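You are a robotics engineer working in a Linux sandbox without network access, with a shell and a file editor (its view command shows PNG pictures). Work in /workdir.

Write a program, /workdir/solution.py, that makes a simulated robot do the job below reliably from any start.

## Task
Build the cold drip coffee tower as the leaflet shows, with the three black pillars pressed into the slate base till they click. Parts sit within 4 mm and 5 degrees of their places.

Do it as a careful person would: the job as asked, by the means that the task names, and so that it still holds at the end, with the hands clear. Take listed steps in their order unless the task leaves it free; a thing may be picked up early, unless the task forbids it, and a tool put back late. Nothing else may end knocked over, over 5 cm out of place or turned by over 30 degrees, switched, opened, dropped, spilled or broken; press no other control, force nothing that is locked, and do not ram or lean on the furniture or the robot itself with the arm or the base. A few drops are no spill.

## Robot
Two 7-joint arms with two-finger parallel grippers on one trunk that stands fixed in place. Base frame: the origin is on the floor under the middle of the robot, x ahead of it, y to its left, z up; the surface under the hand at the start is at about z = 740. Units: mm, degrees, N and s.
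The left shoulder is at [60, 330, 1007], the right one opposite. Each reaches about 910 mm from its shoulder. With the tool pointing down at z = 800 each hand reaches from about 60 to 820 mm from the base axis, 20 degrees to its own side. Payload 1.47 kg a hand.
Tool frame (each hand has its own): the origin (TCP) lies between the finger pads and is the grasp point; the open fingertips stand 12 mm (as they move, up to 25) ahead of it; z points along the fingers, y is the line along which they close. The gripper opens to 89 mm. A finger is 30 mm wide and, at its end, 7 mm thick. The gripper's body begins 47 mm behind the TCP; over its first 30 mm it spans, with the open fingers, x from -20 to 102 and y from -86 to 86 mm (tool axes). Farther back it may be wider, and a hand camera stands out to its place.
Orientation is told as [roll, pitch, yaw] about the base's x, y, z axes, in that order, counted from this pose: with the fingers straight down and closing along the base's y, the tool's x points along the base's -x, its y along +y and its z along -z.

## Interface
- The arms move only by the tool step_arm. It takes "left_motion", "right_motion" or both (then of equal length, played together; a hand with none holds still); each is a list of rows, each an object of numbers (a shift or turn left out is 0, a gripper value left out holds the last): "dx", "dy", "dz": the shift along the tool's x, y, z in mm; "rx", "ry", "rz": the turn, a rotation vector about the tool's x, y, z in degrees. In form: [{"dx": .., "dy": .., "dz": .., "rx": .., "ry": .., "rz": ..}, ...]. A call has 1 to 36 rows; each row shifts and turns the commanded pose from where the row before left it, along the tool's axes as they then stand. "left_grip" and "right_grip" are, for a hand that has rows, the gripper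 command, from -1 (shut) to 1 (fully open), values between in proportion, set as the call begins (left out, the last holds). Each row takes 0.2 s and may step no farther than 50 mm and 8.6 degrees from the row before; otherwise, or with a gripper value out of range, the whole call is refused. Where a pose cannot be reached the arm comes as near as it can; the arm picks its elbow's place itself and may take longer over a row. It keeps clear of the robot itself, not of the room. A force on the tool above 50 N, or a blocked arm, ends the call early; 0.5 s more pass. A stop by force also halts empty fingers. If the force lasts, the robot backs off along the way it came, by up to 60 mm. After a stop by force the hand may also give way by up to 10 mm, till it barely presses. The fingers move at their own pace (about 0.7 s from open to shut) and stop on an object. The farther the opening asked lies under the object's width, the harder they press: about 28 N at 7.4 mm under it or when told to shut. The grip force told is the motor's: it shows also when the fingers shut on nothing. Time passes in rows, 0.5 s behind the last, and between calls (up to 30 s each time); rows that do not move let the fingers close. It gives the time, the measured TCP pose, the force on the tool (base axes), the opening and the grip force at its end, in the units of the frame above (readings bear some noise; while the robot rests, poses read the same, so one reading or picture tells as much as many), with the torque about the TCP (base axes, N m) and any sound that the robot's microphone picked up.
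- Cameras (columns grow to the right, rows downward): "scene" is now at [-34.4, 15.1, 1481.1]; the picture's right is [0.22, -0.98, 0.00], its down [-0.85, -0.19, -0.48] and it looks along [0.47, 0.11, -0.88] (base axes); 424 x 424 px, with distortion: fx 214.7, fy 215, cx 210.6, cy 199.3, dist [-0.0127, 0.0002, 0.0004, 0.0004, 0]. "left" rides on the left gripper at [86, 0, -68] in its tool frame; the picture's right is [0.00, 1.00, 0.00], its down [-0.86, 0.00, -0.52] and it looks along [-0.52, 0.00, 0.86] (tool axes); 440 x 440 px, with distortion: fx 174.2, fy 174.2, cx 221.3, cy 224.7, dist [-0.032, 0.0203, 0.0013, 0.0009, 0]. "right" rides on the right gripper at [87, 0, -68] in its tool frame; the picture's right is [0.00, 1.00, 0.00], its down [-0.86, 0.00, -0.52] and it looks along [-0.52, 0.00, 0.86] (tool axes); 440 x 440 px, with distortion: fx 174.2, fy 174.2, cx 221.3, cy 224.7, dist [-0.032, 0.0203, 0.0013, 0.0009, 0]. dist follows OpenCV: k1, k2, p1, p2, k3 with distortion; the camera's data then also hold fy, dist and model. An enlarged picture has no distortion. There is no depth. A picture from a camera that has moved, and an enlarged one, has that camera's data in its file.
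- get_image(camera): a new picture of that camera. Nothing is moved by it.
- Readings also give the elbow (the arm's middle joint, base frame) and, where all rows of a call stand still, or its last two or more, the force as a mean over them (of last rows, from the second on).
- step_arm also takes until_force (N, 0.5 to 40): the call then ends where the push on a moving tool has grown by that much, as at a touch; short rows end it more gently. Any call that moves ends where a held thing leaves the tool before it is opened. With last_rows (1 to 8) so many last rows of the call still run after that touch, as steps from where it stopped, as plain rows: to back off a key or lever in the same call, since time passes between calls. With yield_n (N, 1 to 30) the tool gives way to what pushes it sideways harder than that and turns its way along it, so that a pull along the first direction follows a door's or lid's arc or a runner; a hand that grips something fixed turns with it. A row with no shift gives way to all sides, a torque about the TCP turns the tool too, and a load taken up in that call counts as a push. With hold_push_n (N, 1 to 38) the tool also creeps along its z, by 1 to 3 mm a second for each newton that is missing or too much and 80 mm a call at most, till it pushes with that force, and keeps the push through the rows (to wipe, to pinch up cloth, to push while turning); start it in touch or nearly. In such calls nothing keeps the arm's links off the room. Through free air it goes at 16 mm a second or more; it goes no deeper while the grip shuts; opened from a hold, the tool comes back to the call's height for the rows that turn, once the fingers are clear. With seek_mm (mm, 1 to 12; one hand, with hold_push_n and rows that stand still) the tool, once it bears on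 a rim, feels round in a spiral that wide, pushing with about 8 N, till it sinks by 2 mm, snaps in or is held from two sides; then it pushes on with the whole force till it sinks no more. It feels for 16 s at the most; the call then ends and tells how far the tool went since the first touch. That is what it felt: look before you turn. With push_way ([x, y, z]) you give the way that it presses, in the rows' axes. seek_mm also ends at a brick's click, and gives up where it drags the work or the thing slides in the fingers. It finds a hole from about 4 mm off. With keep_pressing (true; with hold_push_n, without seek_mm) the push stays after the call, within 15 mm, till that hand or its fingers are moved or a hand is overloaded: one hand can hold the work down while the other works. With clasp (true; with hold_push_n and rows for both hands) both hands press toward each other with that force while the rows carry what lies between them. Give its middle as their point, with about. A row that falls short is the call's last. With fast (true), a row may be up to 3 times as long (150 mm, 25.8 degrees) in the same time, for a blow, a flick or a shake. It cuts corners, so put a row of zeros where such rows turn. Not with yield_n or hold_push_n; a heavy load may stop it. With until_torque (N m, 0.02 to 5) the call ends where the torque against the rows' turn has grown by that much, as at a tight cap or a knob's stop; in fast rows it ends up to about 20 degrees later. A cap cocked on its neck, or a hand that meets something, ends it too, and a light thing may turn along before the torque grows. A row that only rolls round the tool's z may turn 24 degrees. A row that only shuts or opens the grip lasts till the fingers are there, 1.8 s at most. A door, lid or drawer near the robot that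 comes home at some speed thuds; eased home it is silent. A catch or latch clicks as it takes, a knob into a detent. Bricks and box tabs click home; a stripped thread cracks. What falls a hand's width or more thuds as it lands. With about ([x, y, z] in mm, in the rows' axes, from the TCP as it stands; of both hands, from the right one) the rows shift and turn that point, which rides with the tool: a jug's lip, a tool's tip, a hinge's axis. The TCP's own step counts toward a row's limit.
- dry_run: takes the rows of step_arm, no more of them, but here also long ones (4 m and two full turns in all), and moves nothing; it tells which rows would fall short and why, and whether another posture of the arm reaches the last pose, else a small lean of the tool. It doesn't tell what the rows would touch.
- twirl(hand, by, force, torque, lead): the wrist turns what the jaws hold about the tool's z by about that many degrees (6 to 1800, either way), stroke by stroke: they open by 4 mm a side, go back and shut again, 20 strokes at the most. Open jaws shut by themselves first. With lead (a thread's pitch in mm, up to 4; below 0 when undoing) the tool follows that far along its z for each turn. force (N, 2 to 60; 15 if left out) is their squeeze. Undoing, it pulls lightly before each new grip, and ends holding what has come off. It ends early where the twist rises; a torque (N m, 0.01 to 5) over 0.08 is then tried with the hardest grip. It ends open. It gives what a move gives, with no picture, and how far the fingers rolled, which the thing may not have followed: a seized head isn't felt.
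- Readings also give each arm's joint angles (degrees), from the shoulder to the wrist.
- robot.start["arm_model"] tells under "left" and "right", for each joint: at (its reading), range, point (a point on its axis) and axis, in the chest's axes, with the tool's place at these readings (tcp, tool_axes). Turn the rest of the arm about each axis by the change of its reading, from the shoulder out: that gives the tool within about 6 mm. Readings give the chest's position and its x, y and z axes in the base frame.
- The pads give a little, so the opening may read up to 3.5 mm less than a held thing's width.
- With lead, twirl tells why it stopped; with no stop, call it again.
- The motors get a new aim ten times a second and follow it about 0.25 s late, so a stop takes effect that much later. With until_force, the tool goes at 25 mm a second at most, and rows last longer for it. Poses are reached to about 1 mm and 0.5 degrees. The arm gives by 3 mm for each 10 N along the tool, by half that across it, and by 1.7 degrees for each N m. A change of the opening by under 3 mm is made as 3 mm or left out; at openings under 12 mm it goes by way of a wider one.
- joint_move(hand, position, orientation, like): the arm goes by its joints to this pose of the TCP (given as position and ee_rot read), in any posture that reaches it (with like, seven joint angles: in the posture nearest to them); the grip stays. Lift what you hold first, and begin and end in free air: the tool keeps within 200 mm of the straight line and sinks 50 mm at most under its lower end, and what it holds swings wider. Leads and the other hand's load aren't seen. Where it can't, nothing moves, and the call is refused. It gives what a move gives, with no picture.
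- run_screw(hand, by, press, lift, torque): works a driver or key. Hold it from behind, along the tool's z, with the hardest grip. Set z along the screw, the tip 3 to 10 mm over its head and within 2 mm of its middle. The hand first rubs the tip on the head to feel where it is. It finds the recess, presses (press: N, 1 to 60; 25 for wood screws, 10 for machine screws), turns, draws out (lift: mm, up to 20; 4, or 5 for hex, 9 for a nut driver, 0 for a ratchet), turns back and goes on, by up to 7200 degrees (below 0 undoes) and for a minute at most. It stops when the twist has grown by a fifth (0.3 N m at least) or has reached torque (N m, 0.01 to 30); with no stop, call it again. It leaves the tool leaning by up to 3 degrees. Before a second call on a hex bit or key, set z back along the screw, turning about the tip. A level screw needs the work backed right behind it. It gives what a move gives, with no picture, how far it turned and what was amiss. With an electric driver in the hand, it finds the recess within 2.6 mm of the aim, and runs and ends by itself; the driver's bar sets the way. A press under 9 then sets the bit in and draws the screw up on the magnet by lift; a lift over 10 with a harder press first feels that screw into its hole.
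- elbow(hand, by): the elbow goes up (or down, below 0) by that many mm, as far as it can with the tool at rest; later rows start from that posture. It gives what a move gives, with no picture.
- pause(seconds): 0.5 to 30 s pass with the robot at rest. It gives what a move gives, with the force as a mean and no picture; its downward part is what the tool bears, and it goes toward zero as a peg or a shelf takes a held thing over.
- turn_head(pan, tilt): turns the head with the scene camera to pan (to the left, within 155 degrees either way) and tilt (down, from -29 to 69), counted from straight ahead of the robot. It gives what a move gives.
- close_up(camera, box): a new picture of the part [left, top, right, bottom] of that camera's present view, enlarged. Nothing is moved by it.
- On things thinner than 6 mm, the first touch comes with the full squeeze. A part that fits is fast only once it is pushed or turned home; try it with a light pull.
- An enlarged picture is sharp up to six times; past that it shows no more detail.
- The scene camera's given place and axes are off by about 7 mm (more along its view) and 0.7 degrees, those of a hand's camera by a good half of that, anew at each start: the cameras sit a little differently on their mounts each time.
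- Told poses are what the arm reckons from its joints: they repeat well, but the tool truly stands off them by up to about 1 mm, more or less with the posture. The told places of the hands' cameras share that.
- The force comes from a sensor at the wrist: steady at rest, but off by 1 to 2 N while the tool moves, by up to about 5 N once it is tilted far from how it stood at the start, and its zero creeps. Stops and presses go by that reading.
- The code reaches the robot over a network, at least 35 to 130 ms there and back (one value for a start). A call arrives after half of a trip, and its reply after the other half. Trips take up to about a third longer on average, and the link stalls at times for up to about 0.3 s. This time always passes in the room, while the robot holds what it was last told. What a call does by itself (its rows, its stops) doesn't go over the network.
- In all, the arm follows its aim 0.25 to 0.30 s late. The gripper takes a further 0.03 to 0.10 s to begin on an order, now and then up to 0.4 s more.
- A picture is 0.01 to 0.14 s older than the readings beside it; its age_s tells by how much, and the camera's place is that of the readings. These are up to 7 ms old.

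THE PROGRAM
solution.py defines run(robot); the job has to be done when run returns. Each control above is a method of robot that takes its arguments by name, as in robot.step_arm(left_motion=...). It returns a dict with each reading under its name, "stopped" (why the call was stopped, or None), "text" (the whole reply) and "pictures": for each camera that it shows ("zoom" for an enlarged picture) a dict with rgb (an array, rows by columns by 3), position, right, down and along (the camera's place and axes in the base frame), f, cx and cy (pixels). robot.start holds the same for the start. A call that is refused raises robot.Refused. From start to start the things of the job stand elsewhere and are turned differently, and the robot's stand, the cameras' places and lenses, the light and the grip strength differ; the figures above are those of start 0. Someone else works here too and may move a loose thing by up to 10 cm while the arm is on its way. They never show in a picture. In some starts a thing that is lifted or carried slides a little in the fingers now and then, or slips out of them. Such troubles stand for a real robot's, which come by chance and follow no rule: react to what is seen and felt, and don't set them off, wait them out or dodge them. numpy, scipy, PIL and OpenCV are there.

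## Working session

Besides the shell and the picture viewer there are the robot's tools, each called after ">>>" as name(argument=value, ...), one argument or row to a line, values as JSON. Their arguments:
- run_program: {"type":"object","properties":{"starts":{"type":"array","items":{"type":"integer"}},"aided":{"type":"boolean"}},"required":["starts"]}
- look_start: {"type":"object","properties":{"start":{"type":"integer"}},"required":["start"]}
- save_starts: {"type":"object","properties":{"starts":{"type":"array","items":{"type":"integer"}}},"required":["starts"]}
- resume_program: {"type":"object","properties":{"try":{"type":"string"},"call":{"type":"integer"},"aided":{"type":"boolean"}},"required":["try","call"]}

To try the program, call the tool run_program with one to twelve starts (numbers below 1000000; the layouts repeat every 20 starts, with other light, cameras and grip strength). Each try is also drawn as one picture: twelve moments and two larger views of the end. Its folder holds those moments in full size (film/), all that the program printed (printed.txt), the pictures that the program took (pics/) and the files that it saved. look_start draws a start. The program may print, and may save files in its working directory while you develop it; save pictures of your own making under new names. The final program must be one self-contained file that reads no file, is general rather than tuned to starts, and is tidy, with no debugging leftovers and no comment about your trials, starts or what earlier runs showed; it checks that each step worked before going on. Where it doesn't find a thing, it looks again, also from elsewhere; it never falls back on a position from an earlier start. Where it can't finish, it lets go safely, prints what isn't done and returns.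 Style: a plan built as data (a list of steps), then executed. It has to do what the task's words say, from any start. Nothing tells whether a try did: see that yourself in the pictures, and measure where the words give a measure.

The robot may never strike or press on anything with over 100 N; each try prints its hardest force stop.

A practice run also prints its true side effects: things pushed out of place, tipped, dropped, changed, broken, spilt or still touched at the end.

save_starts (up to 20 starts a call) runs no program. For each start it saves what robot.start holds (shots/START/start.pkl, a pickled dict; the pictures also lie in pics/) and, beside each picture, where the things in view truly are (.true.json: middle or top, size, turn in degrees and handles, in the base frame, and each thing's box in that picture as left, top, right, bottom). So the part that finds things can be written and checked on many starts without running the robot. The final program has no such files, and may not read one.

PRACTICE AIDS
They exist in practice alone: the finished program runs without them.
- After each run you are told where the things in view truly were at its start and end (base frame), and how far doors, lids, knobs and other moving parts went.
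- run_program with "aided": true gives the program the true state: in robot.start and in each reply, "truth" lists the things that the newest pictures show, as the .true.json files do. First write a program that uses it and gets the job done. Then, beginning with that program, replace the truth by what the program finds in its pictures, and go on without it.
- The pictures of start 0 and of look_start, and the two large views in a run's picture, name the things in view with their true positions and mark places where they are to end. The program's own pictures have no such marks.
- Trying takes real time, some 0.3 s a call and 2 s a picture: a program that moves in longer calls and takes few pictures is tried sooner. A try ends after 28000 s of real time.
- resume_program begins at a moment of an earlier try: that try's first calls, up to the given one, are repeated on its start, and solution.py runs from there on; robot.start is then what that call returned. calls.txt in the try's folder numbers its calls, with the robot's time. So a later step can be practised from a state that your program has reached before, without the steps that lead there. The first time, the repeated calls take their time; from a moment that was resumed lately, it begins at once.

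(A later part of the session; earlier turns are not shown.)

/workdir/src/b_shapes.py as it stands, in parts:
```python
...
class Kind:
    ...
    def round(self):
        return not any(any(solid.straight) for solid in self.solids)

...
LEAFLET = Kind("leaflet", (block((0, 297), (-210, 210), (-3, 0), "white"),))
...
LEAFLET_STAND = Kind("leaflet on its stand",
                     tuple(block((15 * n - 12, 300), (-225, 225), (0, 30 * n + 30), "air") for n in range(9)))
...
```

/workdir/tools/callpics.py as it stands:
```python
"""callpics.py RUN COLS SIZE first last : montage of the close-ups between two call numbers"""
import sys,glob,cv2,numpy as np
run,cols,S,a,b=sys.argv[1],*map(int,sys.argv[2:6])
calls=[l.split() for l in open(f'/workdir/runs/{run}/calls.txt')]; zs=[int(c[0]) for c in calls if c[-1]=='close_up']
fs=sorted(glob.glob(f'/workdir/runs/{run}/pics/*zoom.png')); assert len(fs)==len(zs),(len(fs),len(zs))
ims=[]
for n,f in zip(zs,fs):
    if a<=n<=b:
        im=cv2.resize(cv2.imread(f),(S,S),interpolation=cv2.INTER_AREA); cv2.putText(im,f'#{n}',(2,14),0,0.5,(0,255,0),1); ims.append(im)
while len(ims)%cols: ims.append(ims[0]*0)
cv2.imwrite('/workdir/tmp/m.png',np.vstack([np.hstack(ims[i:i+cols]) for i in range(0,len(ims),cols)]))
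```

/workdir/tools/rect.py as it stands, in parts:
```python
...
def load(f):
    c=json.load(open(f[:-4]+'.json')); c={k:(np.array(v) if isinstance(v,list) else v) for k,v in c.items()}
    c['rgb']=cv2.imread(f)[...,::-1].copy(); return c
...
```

>>> run_program(
  starts=[2010,2011,2012,2013,2014,2015,2016,2017,2018,2019,2023,2027],
  aided=false,
)

```text
start 2010: the program ran to its end; ended at 906 s after 382 calls; force stops 0; side effects: none; picture: runs/021_start2010/film.png
truly, at the start (base frame, mm): slate base middle [578.0, 111.0, 755.0], turned 24.0 degrees; brass pillar middle [509.0, -59.0, 797.0], turned -88.0 degrees; brass pillar middle [619.0, -56.0, 797.0], turned -88.0 degrees; brass pillar middle [729.0, -53.0, 797.0], turned -88.0 degrees; walnut deck middle [540.0, 408.0, 765.0], turned -87.0 degrees; walnut deck middle [703.0, 416.0, 765.0], turned -87.0 degrees; glass beaker middle [714.0, -146.0, 782.0], turned -107.0 degrees; grounds cup middle [636.0, -235.0, 797.0], turned -88.0 degrees; drip screen middle [489.0, -122.0, 761.0], turned -38.0 degrees; water tank middle [732.0, -232.0, 800.0], turned -88.0 degrees; tank lid middle [484.0, -209.0, 763.0], turned 50.0 degrees; black pillar middle [518.0, 271.0, 815.0], turned -87.0 degrees; black pillar middle [628.0, 277.0, 815.0], turned -87.0 degrees; black pillar middle [738.0, 282.0, 815.0], turned -87.0 degrees; bamboo rack board middle [623.0, 372.0, 751.0], turned -87.0 degrees; bamboo peg board middle [622.0, -151.0, 763.0], turned -88.0 degrees
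truly, at the end (base frame, mm): slate base middle [578.0, 111.0, 755.0], turned 24.0 degrees; brass pillar middle [534.0, 59.0, 919.0], turned -100.0 degrees; brass pillar middle [647.0, 110.0, 919.0], turned 160.0 degrees; brass pillar middle [558.0, 156.0, 919.0], turned -50.0 degrees; walnut deck middle [575.0, 120.0, 864.0], turned 25.0 degrees; walnut deck middle [576.0, 119.0, 959.0], turned 24.0 degrees; glass beaker middle [582.0, 105.0, 798.0], turned -149.0 degrees; grounds cup middle [582.0, 106.0, 881.0], turned 19.0 degrees; drip screen middle [583.0, 106.0, 910.0], turned -132.0 degrees; water tank middle [583.0, 105.0, 978.0], turned -100.0 degrees; tank lid middle [583.0, 106.0, 1035.0], turned -71.0 degrees; black pillar middle [647.0, 110.0, 817.0], turned 41.0 degrees; black pillar middle [534.0, 59.0, 817.0], turned 81.0 degrees; black pillar middle [558.0, 156.0, 817.0], turned -149.0 degrees; bamboo peg board middle [622.0, -151.0, 763.0], turned -88.0 degrees; bamboo rack board middle [623.0, 372.0, 751.0], turned -87.0 degrees
Trying again: the tank lid has slipped.

start 2011: the program ran to its end; ended at 797 s after 354 calls; force stops 0; side effects: none; picture: runs/021_start2011/film.png
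truly, at the start (base frame, mm): slate base middle [525.0, 106.0, 755.0], turned 9.0 degrees; brass pillar middle [411.0, -60.0, 797.0], turned -90.0 degrees; brass pillar middle [521.0, -60.0, 797.0], turned -90.0 degrees; brass pillar middle [631.0, -60.0, 797.0], turned -90.0 degrees; walnut deck middle [439.0, 415.0, 765.0], turned -90.0 degrees; walnut deck middle [603.0, 415.0, 765.0], turned -90.0 degrees; glass beaker middle [621.0, -140.0, 782.0], turned -90.0 degrees; grounds cup middle [533.0, -239.0, 797.0], turned -90.0 degrees; drip screen middle [543.0, -119.0, 761.0], turned 6.0 degrees; water tank middle [629.0, -239.0, 800.0], turned -90.0 degrees; tank lid middle [374.0, -244.0, 763.0], turned 125.0 degrees; black pillar middle [411.0, 280.0, 815.0], turned -90.0 degrees; black pillar middle [521.0, 280.0, 815.0], turned -90.0 degrees; black pillar middle [631.0, 280.0, 815.0], turned -90.0 degrees; bamboo peg board middle [521.0, -155.0, 763.0], turned -90.0 degrees; bamboo rack board middle [521.0, 375.0, 751.0], turned -90.0 degrees
truly, at the end (base frame, mm): slate base middle [525.0, 106.0, 755.0], turned 9.0 degrees; brass pillar middle [517.0, 153.0, 919.0], turned -150.0 degrees; brass pillar middle [592.0, 87.0, 919.0], turned 10.0 degrees; brass pillar middle [469.0, 68.0, 919.0], turned 160.0 degrees; walnut deck middle [524.0, 114.0, 959.0], turned 9.0 degrees; walnut deck middle [523.0, 114.0, 864.0], turned 9.0 degrees; glass beaker middle [526.0, 99.0, 798.0], turned -170.0 degrees; grounds cup middle [527.0, 99.0, 881.0], turned -110.0 degrees; drip screen middle [527.0, 100.0, 910.0], turned 152.0 degrees; water tank middle [527.0, 99.0, 978.0], turned -179.0 degrees; tank lid middle [528.0, 99.0, 1035.0], turned -85.0 degrees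; black pillar middle [517.0, 154.0, 817.0], turned 100.0 degrees; black pillar middle [469.0, 67.0, 817.0], turned 88.0 degrees; black pillar middle [591.0, 87.0, 817.0], turned 29.0 degrees; bamboo peg board middle [521.0, -155.0, 763.0], turned -90.0 degrees; bamboo rack board middle [521.0, 375.0, 751.0], turned -90.0 degrees

start 2012: the program ran to its end; ended at 765 s after 349 calls; force stops 0; side effects: none; picture: runs/021_start2012/film.png
truly, at the start (base frame, mm): slate base middle [502.0, 106.0, 755.0], turned 62.0 degrees; brass pillar middle [411.0, -60.0, 797.0], turned -90.0 degrees; brass pillar middle [521.0, -60.0, 797.0], turned -90.0 degrees; brass pillar middle [631.0, -60.0, 797.0], turned -90.0 degrees; walnut deck middle [448.0, 423.0, 765.0], turned -90.0 degrees; walnut deck middle [612.0, 425.0, 765.0], turned -90.0 degrees; glass beaker middle [621.0, -140.0, 782.0], turned -90.0 degrees; grounds cup middle [533.0, -239.0, 797.0], turned -90.0 degrees; drip screen middle [514.0, -129.0, 761.0], turned 74.0 degrees; water tank middle [629.0, -239.0, 800.0], turned -90.0 degrees; tank lid middle [382.0, -146.0, 763.0], turned -169.0 degrees; black pillar middle [420.0, 288.0, 815.0], turned -90.0 degrees; black pillar middle [530.0, 289.0, 815.0], turned -90.0 degrees; black pillar middle [640.0, 290.0, 815.0], turned -90.0 degrees; bamboo peg board middle [521.0, -155.0, 763.0], turned -90.0 degrees; bamboo rack board middle [530.0, 384.0, 751.0], turned -90.0 degrees
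truly, at the end (base frame, mm): slate base middle [502.0, 106.0, 755.0], turned 62.0 degrees; brass pillar middle [460.0, 129.0, 919.0], turned 131.0 degrees; brass pillar middle [499.0, 38.0, 918.0], turned -90.0 degrees; brass pillar middle [558.0, 146.0, 919.0], turned 29.0 degrees; walnut deck middle [496.0, 110.0, 959.0], turned 61.0 degrees; walnut deck middle [495.0, 109.0, 864.0], turned 62.0 degrees; glass beaker middle [509.0, 102.0, 798.0], turned 151.0 degrees; grounds cup middle [510.0, 102.0, 881.0], turned -99.0 degrees; drip screen middle [510.0, 102.0, 910.0], turned -178.0 degrees; water tank middle [509.0, 102.0, 978.0], turned -180.0 degrees; tank lid middle [510.0, 102.0, 1035.0], turned 82.0 degrees; black pillar middle [459.0, 129.0, 817.0], turned -90.0 degrees; black pillar middle [557.0, 146.0, 817.0], turned -9.0 degrees; black pillar middle [499.0, 37.0, 817.0], turned 31.0 degrees; bamboo peg board middle [521.0, -155.0, 763.0], turned -90.0 degrees; bamboo rack board middle [530.0, 384.0, 751.0], turned -90.0 degrees

start 2013: the program ran to its end; ended at 795 s after 360 calls; force stops 0; side effects: none; picture: runs/021_start2013/film.png
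truly, at the start (base frame, mm): slate base middle [514.0, 214.0, 755.0], turned -99.0 degrees; brass pillar middle [461.0, 40.0, 797.0], turned -90.0 degrees; brass pillar middle [571.0, 40.0, 797.0], turned -90.0 degrees; brass pillar middle [681.0, 40.0, 797.0], turned -90.0 degrees; walnut deck middle [490.0, 506.0, 765.0], turned -86.0 degrees; walnut deck middle [654.0, 517.0, 765.0], turned -86.0 degrees; glass beaker middle [671.0, -40.0, 782.0], turned -90.0 degrees; grounds cup middle [583.0, -139.0, 797.0], turned -90.0 degrees; drip screen middle [557.0, -32.0, 761.0], turned -80.0 degrees; water tank middle [679.0, -139.0, 800.0], turned -90.0 degrees; tank lid middle [436.0, -23.0, 763.0], turned 12.0 degrees; black pillar middle [471.0, 370.0, 815.0], turned -86.0 degrees; black pillar middle [581.0, 377.0, 815.0], turned -86.0 degrees; black pillar middle [691.0, 384.0, 815.0], turned -86.0 degrees; bamboo peg board middle [571.0, -55.0, 763.0], turned -90.0 degrees; bamboo rack board middle [575.0, 472.0, 751.0], turned -86.0 degrees
truly, at the end (base frame, mm): slate base middle [514.0, 214.0, 755.0], turned -99.0 degrees; brass pillar middle [495.0, 282.0, 919.0], turned 180.0 degrees; brass pillar middle [476.0, 158.0, 919.0], turned 170.0 degrees; brass pillar middle [563.0, 208.0, 919.0], turned -150.0 degrees; walnut deck middle [522.0, 214.0, 959.0], turned -99.0 degrees; walnut deck middle [522.0, 213.0, 864.0], turned -99.0 degrees; glass beaker middle [506.0, 216.0, 798.0], turned -110.0 degrees; grounds cup middle [507.0, 215.0, 881.0], turned 161.0 degrees; drip screen middle [507.0, 216.0, 910.0], turned -166.0 degrees; water tank middle [506.0, 217.0, 978.0], turned 30.0 degrees; tank lid middle [506.0, 217.0, 1035.0], turned 132.0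 degrees; black pillar middle [562.0, 207.0, 817.0], turned 130.0 degrees; black pillar middle [475.0, 158.0, 817.0], turned 29.0 degrees; black pillar middle [494.0, 281.0, 817.0], turned 59.0 degrees; bamboo peg board middle [571.0, -55.0, 763.0], turned -90.0 degrees; bamboo rack board middle [575.0, 472.0, 751.0], turned -86.0 degrees

start 2014: the program ran to its end; ended at 767 s after 341 calls; force stops 0; side effects: none; picture: runs/021_start2014/film.png
truly, at the start (base frame, mm): slate base middle [435.0, 55.0, 755.0], turned 122.0 degrees; brass pillar middle [411.0, -110.0, 797.0], turned -90.0 degrees; brass pillar middle [521.0, -110.0, 797.0], turned -90.0 degrees; brass pillar middle [631.0, -110.0, 797.0], turned -90.0 degrees; walnut deck middle [435.0, 352.0, 765.0], turned -86.0 degrees; walnut deck middle [598.0, 365.0, 765.0], turned -86.0 degrees; glass beaker middle [670.0, -186.0, 782.0], turned 177.0 degrees; grounds cup middle [533.0, -289.0, 797.0], turned -90.0 degrees; drip screen middle [543.0, -217.0, 761.0], turned 107.0 degrees; water tank middle [629.0, -289.0, 800.0], turned -90.0 degrees; tank lid middle [378.0, -309.0, 763.0], turned 82.0 degrees; black pillar middle [417.0, 216.0, 815.0], turned -86.0 degrees; black pillar middle [527.0, 224.0, 815.0], turned -86.0 degrees; black pillar middle [637.0, 233.0, 815.0], turned -86.0 degrees; bamboo peg board middle [521.0, -205.0, 763.0], turned -90.0 degrees; bamboo rack board middle [520.0, 319.0, 751.0], turned -86.0 degrees
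truly, at the end (base frame, mm): slate base middle [435.0, 55.0, 755.0], turned 122.0 degrees; brass pillar middle [394.0, 29.0, 919.0], turned -11.0 degrees; brass pillar middle [494.0, 19.0, 919.0], turned -10.0 degrees; brass pillar middle [427.0, 124.0, 919.0], turned -70.0 degrees; walnut deck middle [429.0, 50.0, 959.0], turned 122.0 degrees; walnut deck middle [429.0, 51.0, 864.0], turned 123.0 degrees; glass beaker middle [441.0, 60.0, 798.0], turned -163.0 degrees; grounds cup middle [442.0, 61.0, 881.0], turned -41.0 degrees; drip screen middle [442.0, 61.0, 910.0], turned -123.0 degrees; water tank middle [442.0, 59.0, 978.0], turned -120.0 degrees; tank lid middle [442.0, 60.0, 1035.0], turned -113.0 degrees; black pillar middle [394.0, 29.0, 817.0], turned 169.0 degrees; black pillar middle [493.0, 19.0, 817.0], turned -80.0 degrees; black pillar middle [427.0, 123.0, 817.0], turned -121.0 degrees; bamboo peg board middle [521.0, -205.0, 763.0], turned -90.0 degrees; bamboo rack board middle [520.0, 319.0, 751.0], turned -86.0 degrees

start 2015: the program ran to its end; ended at 788 s after 368 calls; force stops 0; side effects: none; picture: runs/021_start2015/film.png
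truly, at the start (base frame, mm): slate base middle [609.0, 140.0, 755.0], turned 170.0 degrees; brass pillar middle [461.0, -10.0, 797.0], turned -90.0 degrees; brass pillar middle [571.0, -10.0, 797.0], turned -90.0 degrees; brass pillar middle [681.0, -10.0, 797.0], turned -90.0 degrees; walnut deck middle [489.0, 465.0, 765.0], turned -90.0 degrees; walnut deck middle [653.0, 465.0, 765.0], turned -90.0 degrees; glass beaker middle [698.0, -100.0, 782.0], turned 88.0 degrees; grounds cup middle [583.0, -189.0, 797.0], turned -90.0 degrees; drip screen middle [571.0, -111.0, 761.0], turned 116.0 degrees; water tank middle [679.0, -189.0, 800.0], turned -90.0 degrees; tank lid middle [494.0, -209.0, 763.0], turned 22.0 degrees; black pillar middle [461.0, 330.0, 815.0], turned -90.0 degrees; black pillar middle [571.0, 330.0, 815.0], turned -90.0 degrees; black pillar middle [681.0, 330.0, 815.0], turned -90.0 degrees; bamboo peg board middle [571.0, -105.0, 763.0], turned -90.0 degrees; bamboo rack board middle [571.0, 425.0, 751.0], turned -90.0 degrees
truly, at the end (base frame, mm): slate base middle [609.0, 140.0, 755.0], turned 170.0 degrees; brass pillar middle [675.0, 159.0, 919.0], turned 10.0 degrees; brass pillar middle [553.0, 179.0, 919.0], turned 120.0 degrees; brass pillar middle [601.0, 93.0, 919.0], turned -60.0 degrees; walnut deck middle [608.0, 132.0, 959.0], turned 171.0 degrees; walnut deck middle [608.0, 133.0, 864.0], turned 171.0 degrees; glass beaker middle [610.0, 149.0, 798.0], turned 58.0 degrees; grounds cup middle [610.0, 149.0, 881.0], turned 9.0 degrees; drip screen middle [609.0, 149.0, 910.0], turned 55.0 degrees; water tank middle [610.0, 148.0, 978.0], turned 30.0 degrees; tank lid middle [610.0, 148.0, 1035.0], turned 143.0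 degrees; black pillar middle [675.0, 159.0, 817.0], turned -121.0 degrees; black pillar middle [553.0, 180.0, 817.0], turned -161.0 degrees; black pillar middle [600.0, 92.0, 817.0], turned 159.0 degrees; bamboo peg board middle [571.0, -105.0, 763.0], turned -90.0 degrees; bamboo rack board middle [571.0, 425.0, 751.0], turned -90.0 degrees

start 2016: the program ran to its end; ended at 1357 s after 428 calls; force stops 0; side effects: none; picture: runs/021_start2016/film.png
truly, at the start (base frame, mm): slate base middle [579.0, 81.0, 755.0], turned 82.0 degrees; brass pillar middle [461.0, -110.0, 797.0], turned -90.0 degrees; brass pillar middle [571.0, -110.0, 797.0], turned -90.0 degrees; brass pillar middle [681.0, -110.0, 797.0], turned -90.0 degrees; walnut deck middle [485.0, 363.0, 765.0], turned -88.0 degrees; walnut deck middle [648.0, 368.0, 765.0], turned -88.0 degrees; glass beaker middle [671.0, -190.0, 782.0], turned -90.0 degrees; grounds cup middle [583.0, -289.0, 797.0], turned -90.0 degrees; drip screen middle [597.0, -218.0, 761.0], turned -161.0 degrees; water tank middle [417.0, -193.0, 796.0], turned -175.0 degrees; tank lid middle [460.0, -295.0, 763.0], turned 27.0 degrees; black pillar middle [461.0, 227.0, 815.0], turned -88.0 degrees; black pillar middle [571.0, 231.0, 815.0], turned -88.0 degrees; black pillar middle [681.0, 235.0, 815.0], turned -88.0 degrees; bamboo peg board middle [571.0, -205.0, 763.0], turned -90.0 degrees; bamboo rack board middle [568.0, 326.0, 751.0], turned -88.0 degrees
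truly, at the end (base frame, mm): slate base middle [579.0, 81.0, 755.0], turned 82.0 degrees; brass pillar middle [617.0, 139.0, 919.0], turned 62.0 degrees; brass pillar middle [638.0, -23.0, 749.0], turned -80.0 degrees; brass pillar middle [600.0, 17.0, 919.0], turned -52.0 degrees; walnut deck middle [485.0, 363.0, 765.0], turned -88.0 degrees; walnut deck middle [571.0, 83.0, 864.0], turned 83.0 degrees; glass beaker middle [585.0, 79.0, 798.0], turned -162.0 degrees; grounds cup middle [588.0, 82.0, 881.0], turned 49.0 degrees; drip screen middle [588.0, 83.0, 910.0], turned -12.0 degrees; water tank middle [417.0, -193.0, 796.0], turned -175.0 degrees; tank lid middle [460.0, -295.0, 763.0], turned 28.0 degrees; black pillar middle [531.0, 88.0, 817.0], turned 32.0 degrees; black pillar middle [617.0, 139.0, 817.0], turned 111.0 degrees; black pillar middle [599.0, 16.0, 817.0], turned -50.0 degrees; bamboo peg board middle [571.0, -205.0, 763.0], turned -90.0 degrees; bamboo rack board middle [568.0, 326.0, 751.0], turned -88.0 degrees
Trying again: the walnut deck has slipped.
Trying again: the brass pillar has slipped.
Trying again: the brass pillar has slipped.
Trying again: no hand can bring the brass pillar to its place.
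Trying again: no hand can bring the brass pillar to its place.
Trying again: no hand can bring the brass pillar to its place.
Trying again: no hand can bring the brass pillar to its place.
Trying again: no hand can bring the brass pillar to its place.
Trying again: no hand can bring the brass pillar to its place.
Trying again: no hand can bring the brass pillar to its place.
Gave up: no hand can bring the brass pillar to its place. Not done: third brass pillar, upper deck, water tank, lid.

start 2017: the program ran to its end; ended at 876 s after 371 calls; force stops 0; side effects: none; picture: runs/021_start2017/film.png
truly, at the start (base frame, mm): slate base middle [435.0, 53.0, 755.0], turned 85.0 degrees; brass pillar middle [419.0, -112.0, 797.0], turned -87.0 degrees; brass pillar middle [529.0, -107.0, 797.0], turned -87.0 degrees; brass pillar middle [639.0, -102.0, 797.0], turned -87.0 degrees; walnut deck middle [431.0, 358.0, 765.0], turned -87.0 degrees; walnut deck middle [594.0, 367.0, 765.0], turned -87.0 degrees; glass beaker middle [656.0, -201.0, 782.0], turned -77.0 degrees; grounds cup middle [549.0, -286.0, 797.0], turned -87.0 degrees; drip screen middle [507.0, -209.0, 761.0], turned -138.0 degrees; water tank middle [645.0, -281.0, 800.0], turned -87.0 degrees; tank lid middle [389.0, -218.0, 763.0], turned 138.0 degrees; black pillar middle [410.0, 221.0, 815.0], turned -87.0 degrees; black pillar middle [520.0, 228.0, 815.0], turned -87.0 degrees; black pillar middle [630.0, 234.0, 815.0], turned -87.0 degrees; bamboo rack board middle [515.0, 322.0, 751.0], turned -87.0 degrees; bamboo peg board middle [533.0, -202.0, 763.0], turned -87.0 degrees
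truly, at the end (base frame, mm): slate base middle [435.0, 53.0, 755.0], turned 85.0 degrees; brass pillar middle [387.0, 58.0, 919.0], turned 118.0 degrees; brass pillar middle [469.0, 113.0, 919.0], turned -53.0 degrees; brass pillar middle [460.0, -10.0, 919.0], turned -5.0 degrees; walnut deck middle [428.0, 54.0, 959.0], turned 85.0 degrees; walnut deck middle [428.0, 54.0, 864.0], turned 85.0 degrees; glass beaker middle [443.0, 54.0, 798.0], turned -112.0 degrees; drip screen middle [444.0, 56.0, 910.0], turned -58.0 degrees; water tank middle [443.0, 53.0, 978.0], turned 88.0 degrees; tank lid middle [443.0, 53.0, 1035.0], turned 59.0 degrees; black pillar middle [387.0, 57.0, 817.0], turned 49.0 degrees; black pillar middle [460.0, -11.0, 817.0], turned -29.0 degrees; black pillar middle [470.0, 113.0, 817.0], turned 112.0 degrees; bamboo peg board middle [533.0, -202.0, 763.0], turned -87.0 degrees; bamboo rack board middle [515.0, 322.0, 751.0], turned -87.0 degrees
Trying again: the tank lid has slipped.

start 2018: the program ran to its end; ended at 893 s after 393 calls; force stops 0; side effects: none; picture: runs/021_start2018/film.png
truly, at the start (base frame, mm): slate base middle [556.0, 198.0, 755.0], turned 7.0 degrees; brass pillar middle [411.0, -10.0, 797.0], turned -90.0 degrees; brass pillar middle [521.0, -10.0, 797.0], turned -90.0 degrees; brass pillar middle [631.0, -10.0, 797.0], turned -90.0 degrees; walnut deck middle [439.0, 465.0, 765.0], turned -90.0 degrees; walnut deck middle [603.0, 465.0, 765.0], turned -90.0 degrees; glass beaker middle [558.0, -111.0, 782.0], turned 168.0 degrees; grounds cup middle [533.0, -189.0, 797.0], turned -90.0 degrees; drip screen middle [382.0, -109.0, 761.0], turned -92.0 degrees; water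 tank middle [629.0, -189.0, 800.0], turned -90.0 degrees; tank lid middle [420.0, -212.0, 763.0], turned 12.0 degrees; black pillar middle [411.0, 330.0, 815.0], turned -90.0 degrees; black pillar middle [521.0, 330.0, 815.0], turned -90.0 degrees; black pillar middle [631.0, 330.0, 815.0], turned -90.0 degrees; bamboo peg board middle [521.0, -105.0, 763.0], turned -90.0 degrees; bamboo rack board middle [521.0, 425.0, 751.0], turned -90.0 degrees
truly, at the end (base frame, mm): slate base middle [556.0, 198.0, 755.0], turned 7.0 degrees; brass pillar middle [550.0, 248.0, 919.0], turned 51.0 degrees; brass pillar middle [621.0, 176.0, 919.0], turned 130.0 degrees; brass pillar middle [497.0, 162.0, 919.0], turned -40.0 degrees; walnut deck middle [555.0, 207.0, 959.0], turned 7.0 degrees; walnut deck middle [555.0, 206.0, 864.0], turned 7.0 degrees; glass beaker middle [556.0, 191.0, 798.0], turned -42.0 degrees; grounds cup middle [557.0, 192.0, 881.0], turned 20.0 degrees; water tank middle [556.0, 192.0, 978.0], turned 70.0 degrees; tank lid middle [557.0, 192.0, 1035.0], turned 142.0 degrees; black pillar middle [550.0, 247.0, 817.0], turned -4.0 degrees; black pillar middle [621.0, 176.0, 817.0], turned 119.0 degrees; black pillar middle [497.0, 162.0, 817.0], turned -14.0 degrees; bamboo peg board middle [521.0, -105.0, 763.0], turned -90.0 degrees; bamboo rack board middle [521.0, 425.0, 751.0], turned -90.0 degrees

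start 2019: the program ran to its end; ended at 824 s after 355 calls; force stops 0; side effects: none; picture: runs/021_start2019/film.png
truly, at the start (base frame, mm): slate base middle [562.0, 58.0, 755.0], turned -87.0 degrees; brass pillar middle [461.0, -110.0, 797.0], turned -90.0 degrees; brass pillar middle [571.0, -110.0, 797.0], turned -90.0 degrees; brass pillar middle [681.0, -110.0, 797.0], turned -90.0 degrees; walnut deck middle [489.0, 365.0, 765.0], turned -90.0 degrees; walnut deck middle [653.0, 365.0, 765.0], turned -90.0 degrees; glass beaker middle [727.0, -181.0, 782.0], turned 5.0 degrees; grounds cup middle [583.0, -289.0, 797.0], turned -90.0 degrees; drip screen middle [584.0, -205.0, 761.0], turned -166.0 degrees; water tank middle [679.0, -289.0, 800.0], turned -90.0 degrees; tank lid middle [430.0, -249.0, 763.0], turned 87.0 degrees; black pillar middle [461.0, 230.0, 815.0], turned -90.0 degrees; black pillar middle [571.0, 230.0, 815.0], turned -90.0 degrees; black pillar middle [681.0, 230.0, 815.0], turned -90.0 degrees; bamboo peg board middle [571.0, -205.0, 763.0], turned -90.0 degrees; bamboo rack board middle [571.0, 325.0, 751.0], turned -90.0 degrees
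truly, at the end (base frame, mm): slate base middle [562.0, 58.0, 755.0], turned -87.0 degrees; brass pillar middle [611.0, 61.0, 919.0], turned 120.0 degrees; brass pillar middle [536.0, -5.0, 919.0], turned -21.0 degrees; brass pillar middle [529.0, 120.0, 919.0], turned -31.0 degrees; walnut deck middle [570.0, 59.0, 959.0], turned -87.0 degrees; walnut deck middle [570.0, 59.0, 864.0], turned -87.0 degrees; glass beaker middle [555.0, 59.0, 798.0], turned 94.0 degrees; grounds cup middle [555.0, 59.0, 881.0], turned 120.0 degrees; drip screen middle [555.0, 60.0, 910.0], turned -46.0 degrees; water tank middle [555.0, 59.0, 978.0], turned -80.0 degrees; tank lid middle [556.0, 59.0, 1035.0], turned -3.0 degrees; black pillar middle [610.0, 61.0, 817.0], turned 49.0 degrees; black pillar middle [536.0, -5.0, 817.0], turned -51.0 degrees; black pillar middle [529.0, 119.0, 817.0], turned 148.0 degrees; bamboo peg board middle [571.0, -205.0, 763.0], turned -90.0 degrees; bamboo rack board middle [571.0, 325.0, 751.0], turned -90.0 degrees

start 2023: the program ran to its end; ended at 889 s after 383 calls; force stops 0; side effects: none; picture: runs/021_start2023/film.png
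truly, at the start (base frame, mm): slate base middle [600.0, 50.0, 755.0], turned 74.0 degrees; brass pillar middle [491.0, -107.0, 797.0], turned -90.0 degrees; brass pillar middle [601.0, -107.0, 797.0], turned -90.0 degrees; brass pillar middle [711.0, -106.0, 797.0], turned -90.0 degrees; walnut deck middle [496.0, 354.0, 765.0], turned -85.0 degrees; walnut deck middle [660.0, 368.0, 765.0], turned -85.0 degrees; glass beaker middle [716.0, -169.0, 782.0], turned 100.0 degrees; grounds cup middle [614.0, -285.0, 797.0], turned -90.0 degrees; drip screen middle [610.0, -205.0, 761.0], turned -112.0 degrees; water tank middle [710.0, -285.0, 800.0], turned -90.0 degrees; tank lid middle [459.0, -213.0, 763.0], turned -108.0 degrees; black pillar middle [481.0, 217.0, 815.0], turned -85.0 degrees; black pillar middle [590.0, 227.0, 815.0], turned -85.0 degrees; black pillar middle [700.0, 236.0, 815.0], turned -85.0 degrees; bamboo rack board middle [582.0, 321.0, 751.0], turned -85.0 degrees; bamboo peg board middle [601.0, -202.0, 763.0], turned -90.0 degrees
truly, at the end (base frame, mm): slate base middle [600.0, 50.0, 755.0], turned 74.0 degrees; brass pillar middle [647.0, 102.0, 919.0], turned 171.0 degrees; brass pillar middle [611.0, -17.0, 919.0], turned 70.0 degrees; brass pillar middle [554.0, 63.0, 918.0], turned -119.0 degrees; walnut deck middle [592.0, 52.0, 959.0], turned 73.0 degrees; walnut deck middle [593.0, 52.0, 864.0], turned 74.0 degrees; glass beaker middle [608.0, 48.0, 798.0], turned 91.0 degrees; grounds cup middle [608.0, 48.0, 881.0], turned -39.0 degrees; drip screen middle [607.0, 49.0, 910.0], turned 30.0 degrees; water tank middle [607.0, 49.0, 978.0], turned -60.0 degrees; tank lid middle [608.0, 49.0, 1035.0], turned 25.0 degrees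; black pillar middle [612.0, -18.0, 817.0], turned 80.0 degrees; black pillar middle [646.0, 101.0, 817.0], turned -144.0 degrees; black pillar middle [554.0, 63.0, 817.0], turned 159.0 degrees; bamboo peg board middle [601.0, -201.0, 763.0], turned -89.0 degrees; bamboo rack board middle [582.0, 321.0, 751.0], turned -85.0 degrees
Trying again: the walnut deck has slipped.
Trying again: the tank lid has slipped.

start 2027: the program ran to its end; ended at 812 s after 364 calls; force stops 0; side effects: none; picture: runs/021_start2027/film.png
truly, at the start (base frame, mm): slate base middle [556.0, 159.0, 755.0], turned 143.0 degrees; brass pillar middle [411.0, -10.0, 797.0], turned -90.0 degrees; brass pillar middle [521.0, -10.0, 797.0], turned -90.0 degrees; brass pillar middle [631.0, -10.0, 797.0], turned -90.0 degrees; walnut deck middle [450.0, 463.0, 765.0], turned -92.0 degrees; walnut deck middle [614.0, 457.0, 765.0], turned -92.0 degrees; glass beaker middle [441.0, -208.0, 782.0], turned 125.0 degrees; grounds cup middle [533.0, -189.0, 797.0], turned -90.0 degrees; drip screen middle [581.0, -121.0, 761.0], turned 98.0 degrees; water tank middle [629.0, -189.0, 800.0], turned -90.0 degrees; tank lid middle [429.0, -113.0, 763.0], turned 144.0 degrees; black pillar middle [416.0, 330.0, 815.0], turned -92.0 degrees; black pillar middle [526.0, 325.0, 815.0], turned -92.0 degrees; black pillar middle [636.0, 321.0, 815.0], turned -92.0 degrees; bamboo peg board middle [521.0, -105.0, 763.0], turned -90.0 degrees
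truly, at the end (base frame, mm): slate base middle [556.0, 159.0, 755.0], turned 143.0 degrees; brass pillar middle [524.0, 220.0, 919.0], turned 74.0 degrees; brass pillar middle [623.0, 145.0, 919.0], turned 130.0 degrees; brass pillar middle [526.0, 120.0, 918.0], turned -100.0 degrees; walnut deck middle [550.0, 153.0, 959.0], turned 143.0 degrees; walnut deck middle [551.0, 152.0, 864.0], turned 143.0 degrees; glass beaker middle [560.0, 165.0, 798.0], turned 15.0 degrees; grounds cup middle [561.0, 165.0, 881.0], turned 0.0 degrees; drip screen middle [562.0, 165.0, 910.0], turned -136.0 degrees; water tank middle [559.0, 165.0, 978.0], turned 60.0 degrees; tank lid middle [559.0, 165.0, 1035.0], turned 44.0 degrees; black pillar middle [526.0, 120.0, 817.0], turned -176.0 degrees; black pillar middle [623.0, 145.0, 817.0], turned -148.0 degrees; black pillar middle [524.0, 220.0, 817.0], turned -29.0 degrees; bamboo peg board middle [521.0, -105.0, 763.0], turned -90.0 degrees; bamboo rack board middle [530.0, 420.0, 751.0], turned -92.0 degrees
```

```bash
cd /workdir && cp solution.py tmp/solution_021.py && cat tools/judge.py; ls runs/021_start2016 runs/021_start2016/film; grep -n pause runs/021_start2016/calls.txt | awk '{print $1,$2}' | tr '\n' ';'; cat runs/021_start2016/printed.txt | head -3; python3 tools/callpics.py 021_start2016 7 260 300 385
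```

```text
"""judge.py < text with 'truly, at the end' lines : offsets of each part from its place"""
import sys,re,numpy as np
for line in sys.stdin:
    P=[(m[1].strip(),np.array(eval(m[2])),float(m[3])) for m in re.finditer(r'([a-z ]+) middle (\[.*?\]), turned ([-\d.]+)',line)]
    if not P: continue
    _,c,yaw=[p for p in P if p[0]=='slate base'][0]; a=np.radians(yaw); R=np.array([[np.cos(a),-np.sin(a)],[np.sin(a),np.cos(a)]])
    S=[(-62,-22),(62,-22),(0,56)]
    W={'glass beaker':[(0,0,798)],'black pillar':[(*s,817) for s in S],'brass pillar':[(*s,918.5) for s in S],'walnut deck':[(0,15.5,864),(0,15.5,959)],'grounds cup':[(0,0,880.5)],'drip screen':[(0,0,910)],'water tank':[(0,0,978)],'tank lid':[(0,0,1034.5)]}
    E=[(round(float(min(np.linalg.norm(p-[*(c[:2]+R@[x,y-7.5]),z]) for x,y,z in W[n])),1),n) for n,p,_ in P if n in W]
    print(c,yaw,len(E),'parts; worst',sorted(E)[-2:],'deck turn',[(t-yaw+180)%360-180 for n,_,t in P if 'deck' in n])
runs/021_start2016:
calls.txt
film
film.png
pics
printed.txt
solution.py

runs/021_start2016/film:
00_0s.png
01_37s.png
02_117s.png
03_152s.png
04_230s.png
05_289s.png
06_403s.png
07_508s.png
08_732s.png
09_936s.png
10_1280s.png
11_1357s.png
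198:198 422.2;201:201 426.9;304:304 663.6;305:305 665.1;325:325 749.0;326:326 750.6;355:355 871.3;356:356 872.8;365:365 936.4;366:366 937.9;375:375 1002.8;376:376 1004.4;385:385 1073.5;386:386 1075.1;395:395 1143.2;396:396 1144.7;405:405 1208.2;406:406 1209.8;415:415 1279.8;416:416 1281.3;425:425 1350.3;426:426 1351.9;Trying again: the walnut deck has slipped.
Trying again: the brass pillar has slipped.
Trying again: the brass pillar has slipped.
```

View /workdir/tmp/m.png

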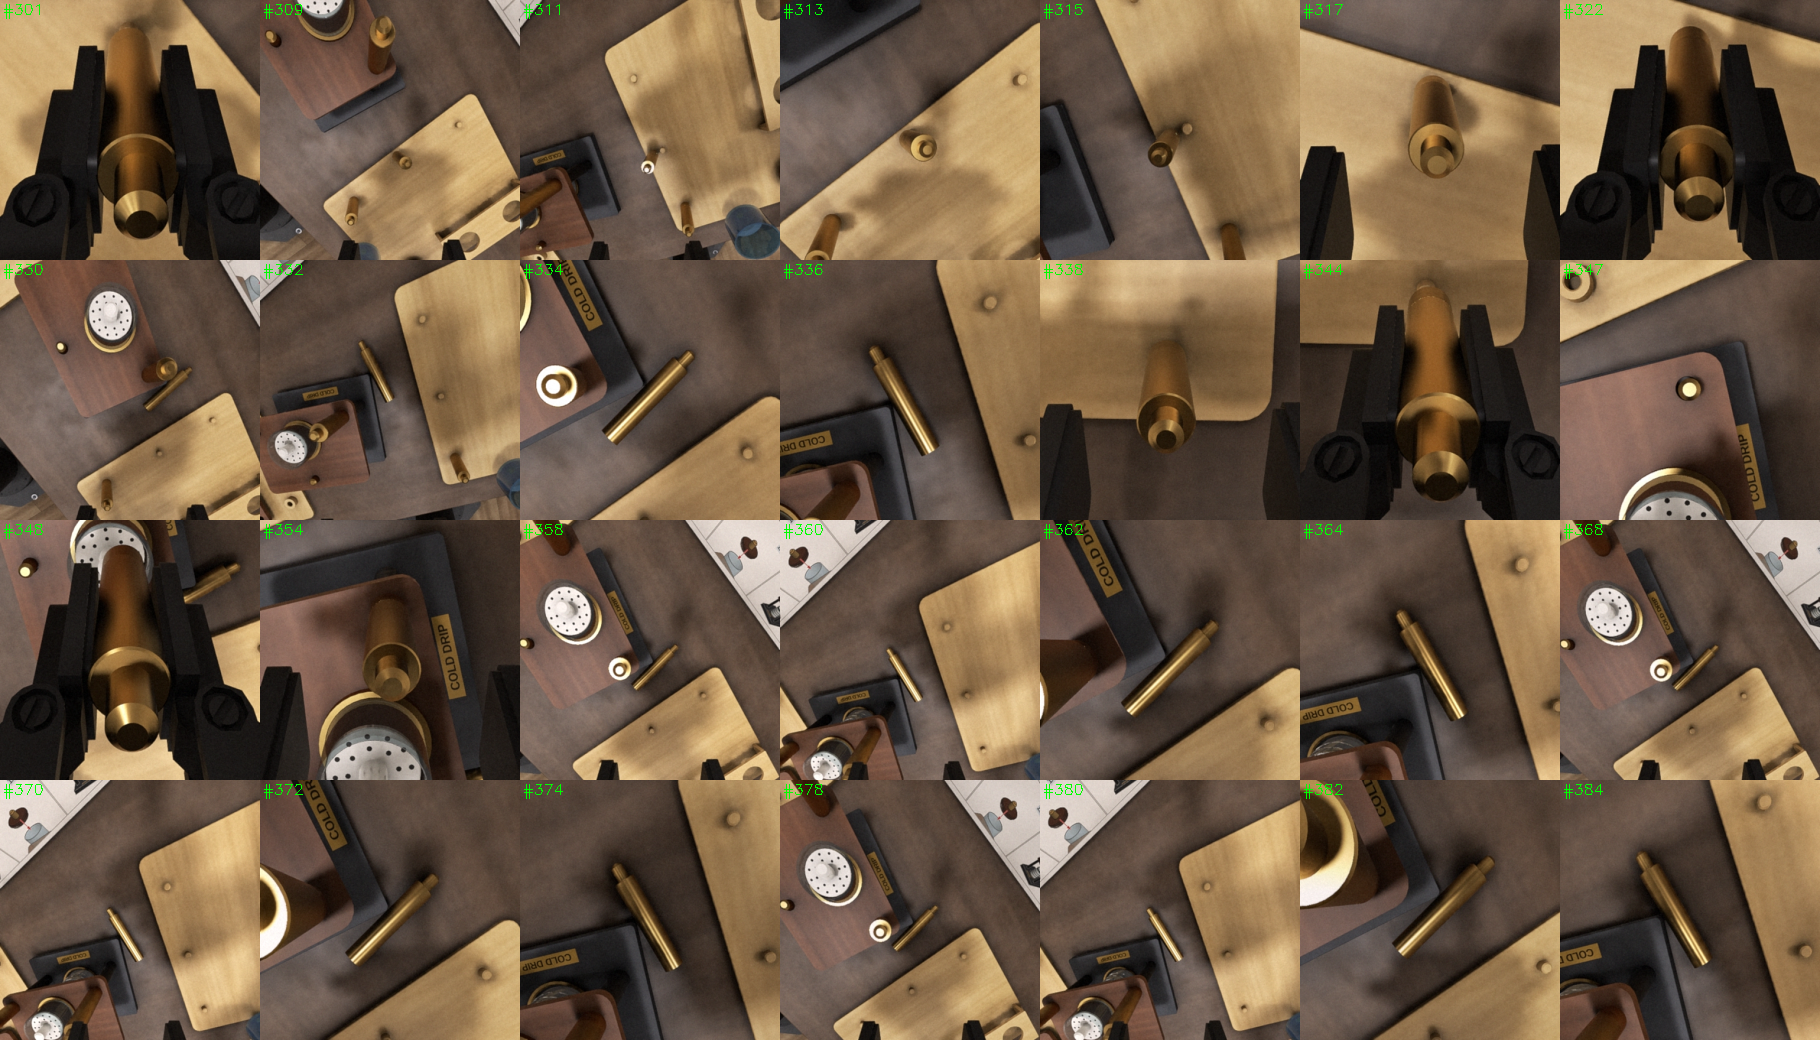

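```bash
cd /workdir; cat tmp/dev_drop.py; grep -h "chose.*tilt [2-9][0-9]\|chose.*tilt 1[0-9][0-9]" runs/01[4-9]*/log.txt | head -50
```

```text
# ---- dev: lets the load fall now and then
DROP = dict(rng=None, armed=False, done=set(), p=0.6)
_co = Builder.carry_out
def _co2(self, step):
    if DROP['rng'] is None: DROP['rng'] = np.random.default_rng(int(abs(SPY.start['pictures']['left']['rgb'].astype(int).sum())))
    if step.name not in DROP['done']:
        DROP['done'].add(step.name); DROP['armed'] = DROP['rng'].random() < DROP['p']
    return _co(self, step)
Builder.carry_out = _co2
_st = Arm.step
def _st2(self, rows, **o):
    if DROP['armed'] and self.load and 'put' in STACK and len(rows) > 6 and not o:
        P, low = self.aim, []
        for k, r in enumerate(rows):
            P = P @ displacements(np.array([[r.get(n, 0) for n in ('dx', 'dy', 'dz', 'rx', 'ry', 'rz')]]))[0]
            foot = apply(P @ self.hold, (0, 0, 0)); fall = foot[2] - BUILDER.scene.ground(foot[None], self.load)[0]
            if fall < 75 and k > 0: low.append((k + 1, round(fall)))
        if low:
            DROP['armed'] = False; k, fall = low[DROP['rng'].integers(len(low))]; g = f'{self.side}_grip'
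            log('INJECT DROP', self.load.kind.name, k, len(rows), 'fall', fall); FAILS.append('DROP ' + self.load.kind.name[:9])
            _st(self, rows[:k], **{}); _st(self, [STILL], **{g: float(min(1, (self.opening + 8) / 44.5 - 1))}); r = _st(self, [STILL], **{g: -1.0})
            r['stopped'] = 'injected'; return r
    return _st(self, rows, **o)
Arm.step = _st2
    chose left lean 75 at [597. 283. 754.] tilt 83
    chose right lean 105 at [ 484. -109.  757.] tilt 88
```

```bash
cd /workdir
python3 - <<'E'
import pickle,glob,numpy as np
seen=set()
for f in sorted(glob.glob('/workdir/runs/01[569]_*/data.pkl')):
    d=pickle.load(open(f,'rb'))
    for h in d['shots']:
        for t in h['truth']:
            if 'pillar' in t['name'] and t['tilt']>60:
                k=(f[14:28],t['name'],tuple(np.round(np.array(t['centre'])/30)))
                if k not in seen:
                    seen.add(k); print(f[14:28],t)
E
```

```text
015_start12/da {'name': 'black pillar', 'centre': [525.0, 238.0, 749.0], 'size': [18.0, 18.0, 130.0], 'yaw': -103.0, 'tilt': 90, 'foot_top_z': [737.0, 761.0]}
015_start4/dat {'name': 'black pillar', 'centre': [353.0, -503.0, 9.0], 'size': [18.0, 18.0, 130.0], 'yaw': 107.0, 'tilt': 90, 'foot_top_z': [-1.0, 19.0]}
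016_start14/da {'name': 'black pillar', 'centre': [348.0, 475.0, 9.0], 'size': [18.0, 18.0, 130.0], 'yaw': 146.0, 'tilt': 90, 'foot_top_z': [-2.0, 20.0]}
016_start15/da {'name': 'black pillar', 'centre': [598.0, 282.0, 755.0], 'size': [18.0, 18.0, 130.0], 'yaw': -159.0, 'tilt': 83, 'foot_top_z': [735.0, 775.0]}
016_start15/da {'name': 'black pillar', 'centre': [596.0, 281.0, 783.0], 'size': [18.0, 18.0, 130.0], 'yaw': -159.0, 'tilt': 84, 'foot_top_z': [763.0, 803.0]}
016_start18/da {'name': 'black pillar', 'centre': [354.0, 69.0, 9.0], 'size': [18.0, 18.0, 130.0], 'yaw': 40.0, 'tilt': 90, 'foot_top_z': [-1.0, 19.0]}
016_start19/da {'name': 'brass pillar', 'centre': [476.0, -97.0, 757.0], 'size': [18.0, 18.0, 99.0], 'yaw': -148.0, 'tilt': 90, 'foot_top_z': [744.0, 770.0]}
016_start19/da {'name': 'brass pillar', 'centre': [477.0, -97.0, 784.0], 'size': [18.0, 18.0, 99.0], 'yaw': -149.0, 'tilt': 90, 'foot_top_z': [772.0, 797.0]}
016_start19/da {'name': 'brass pillar', 'centre': [391.0, -50.0, 1010.0], 'size': [18.0, 18.0, 99.0], 'yaw': 178.0, 'tilt': 115, 'foot_top_z': [980.0, 1040.0]}
```

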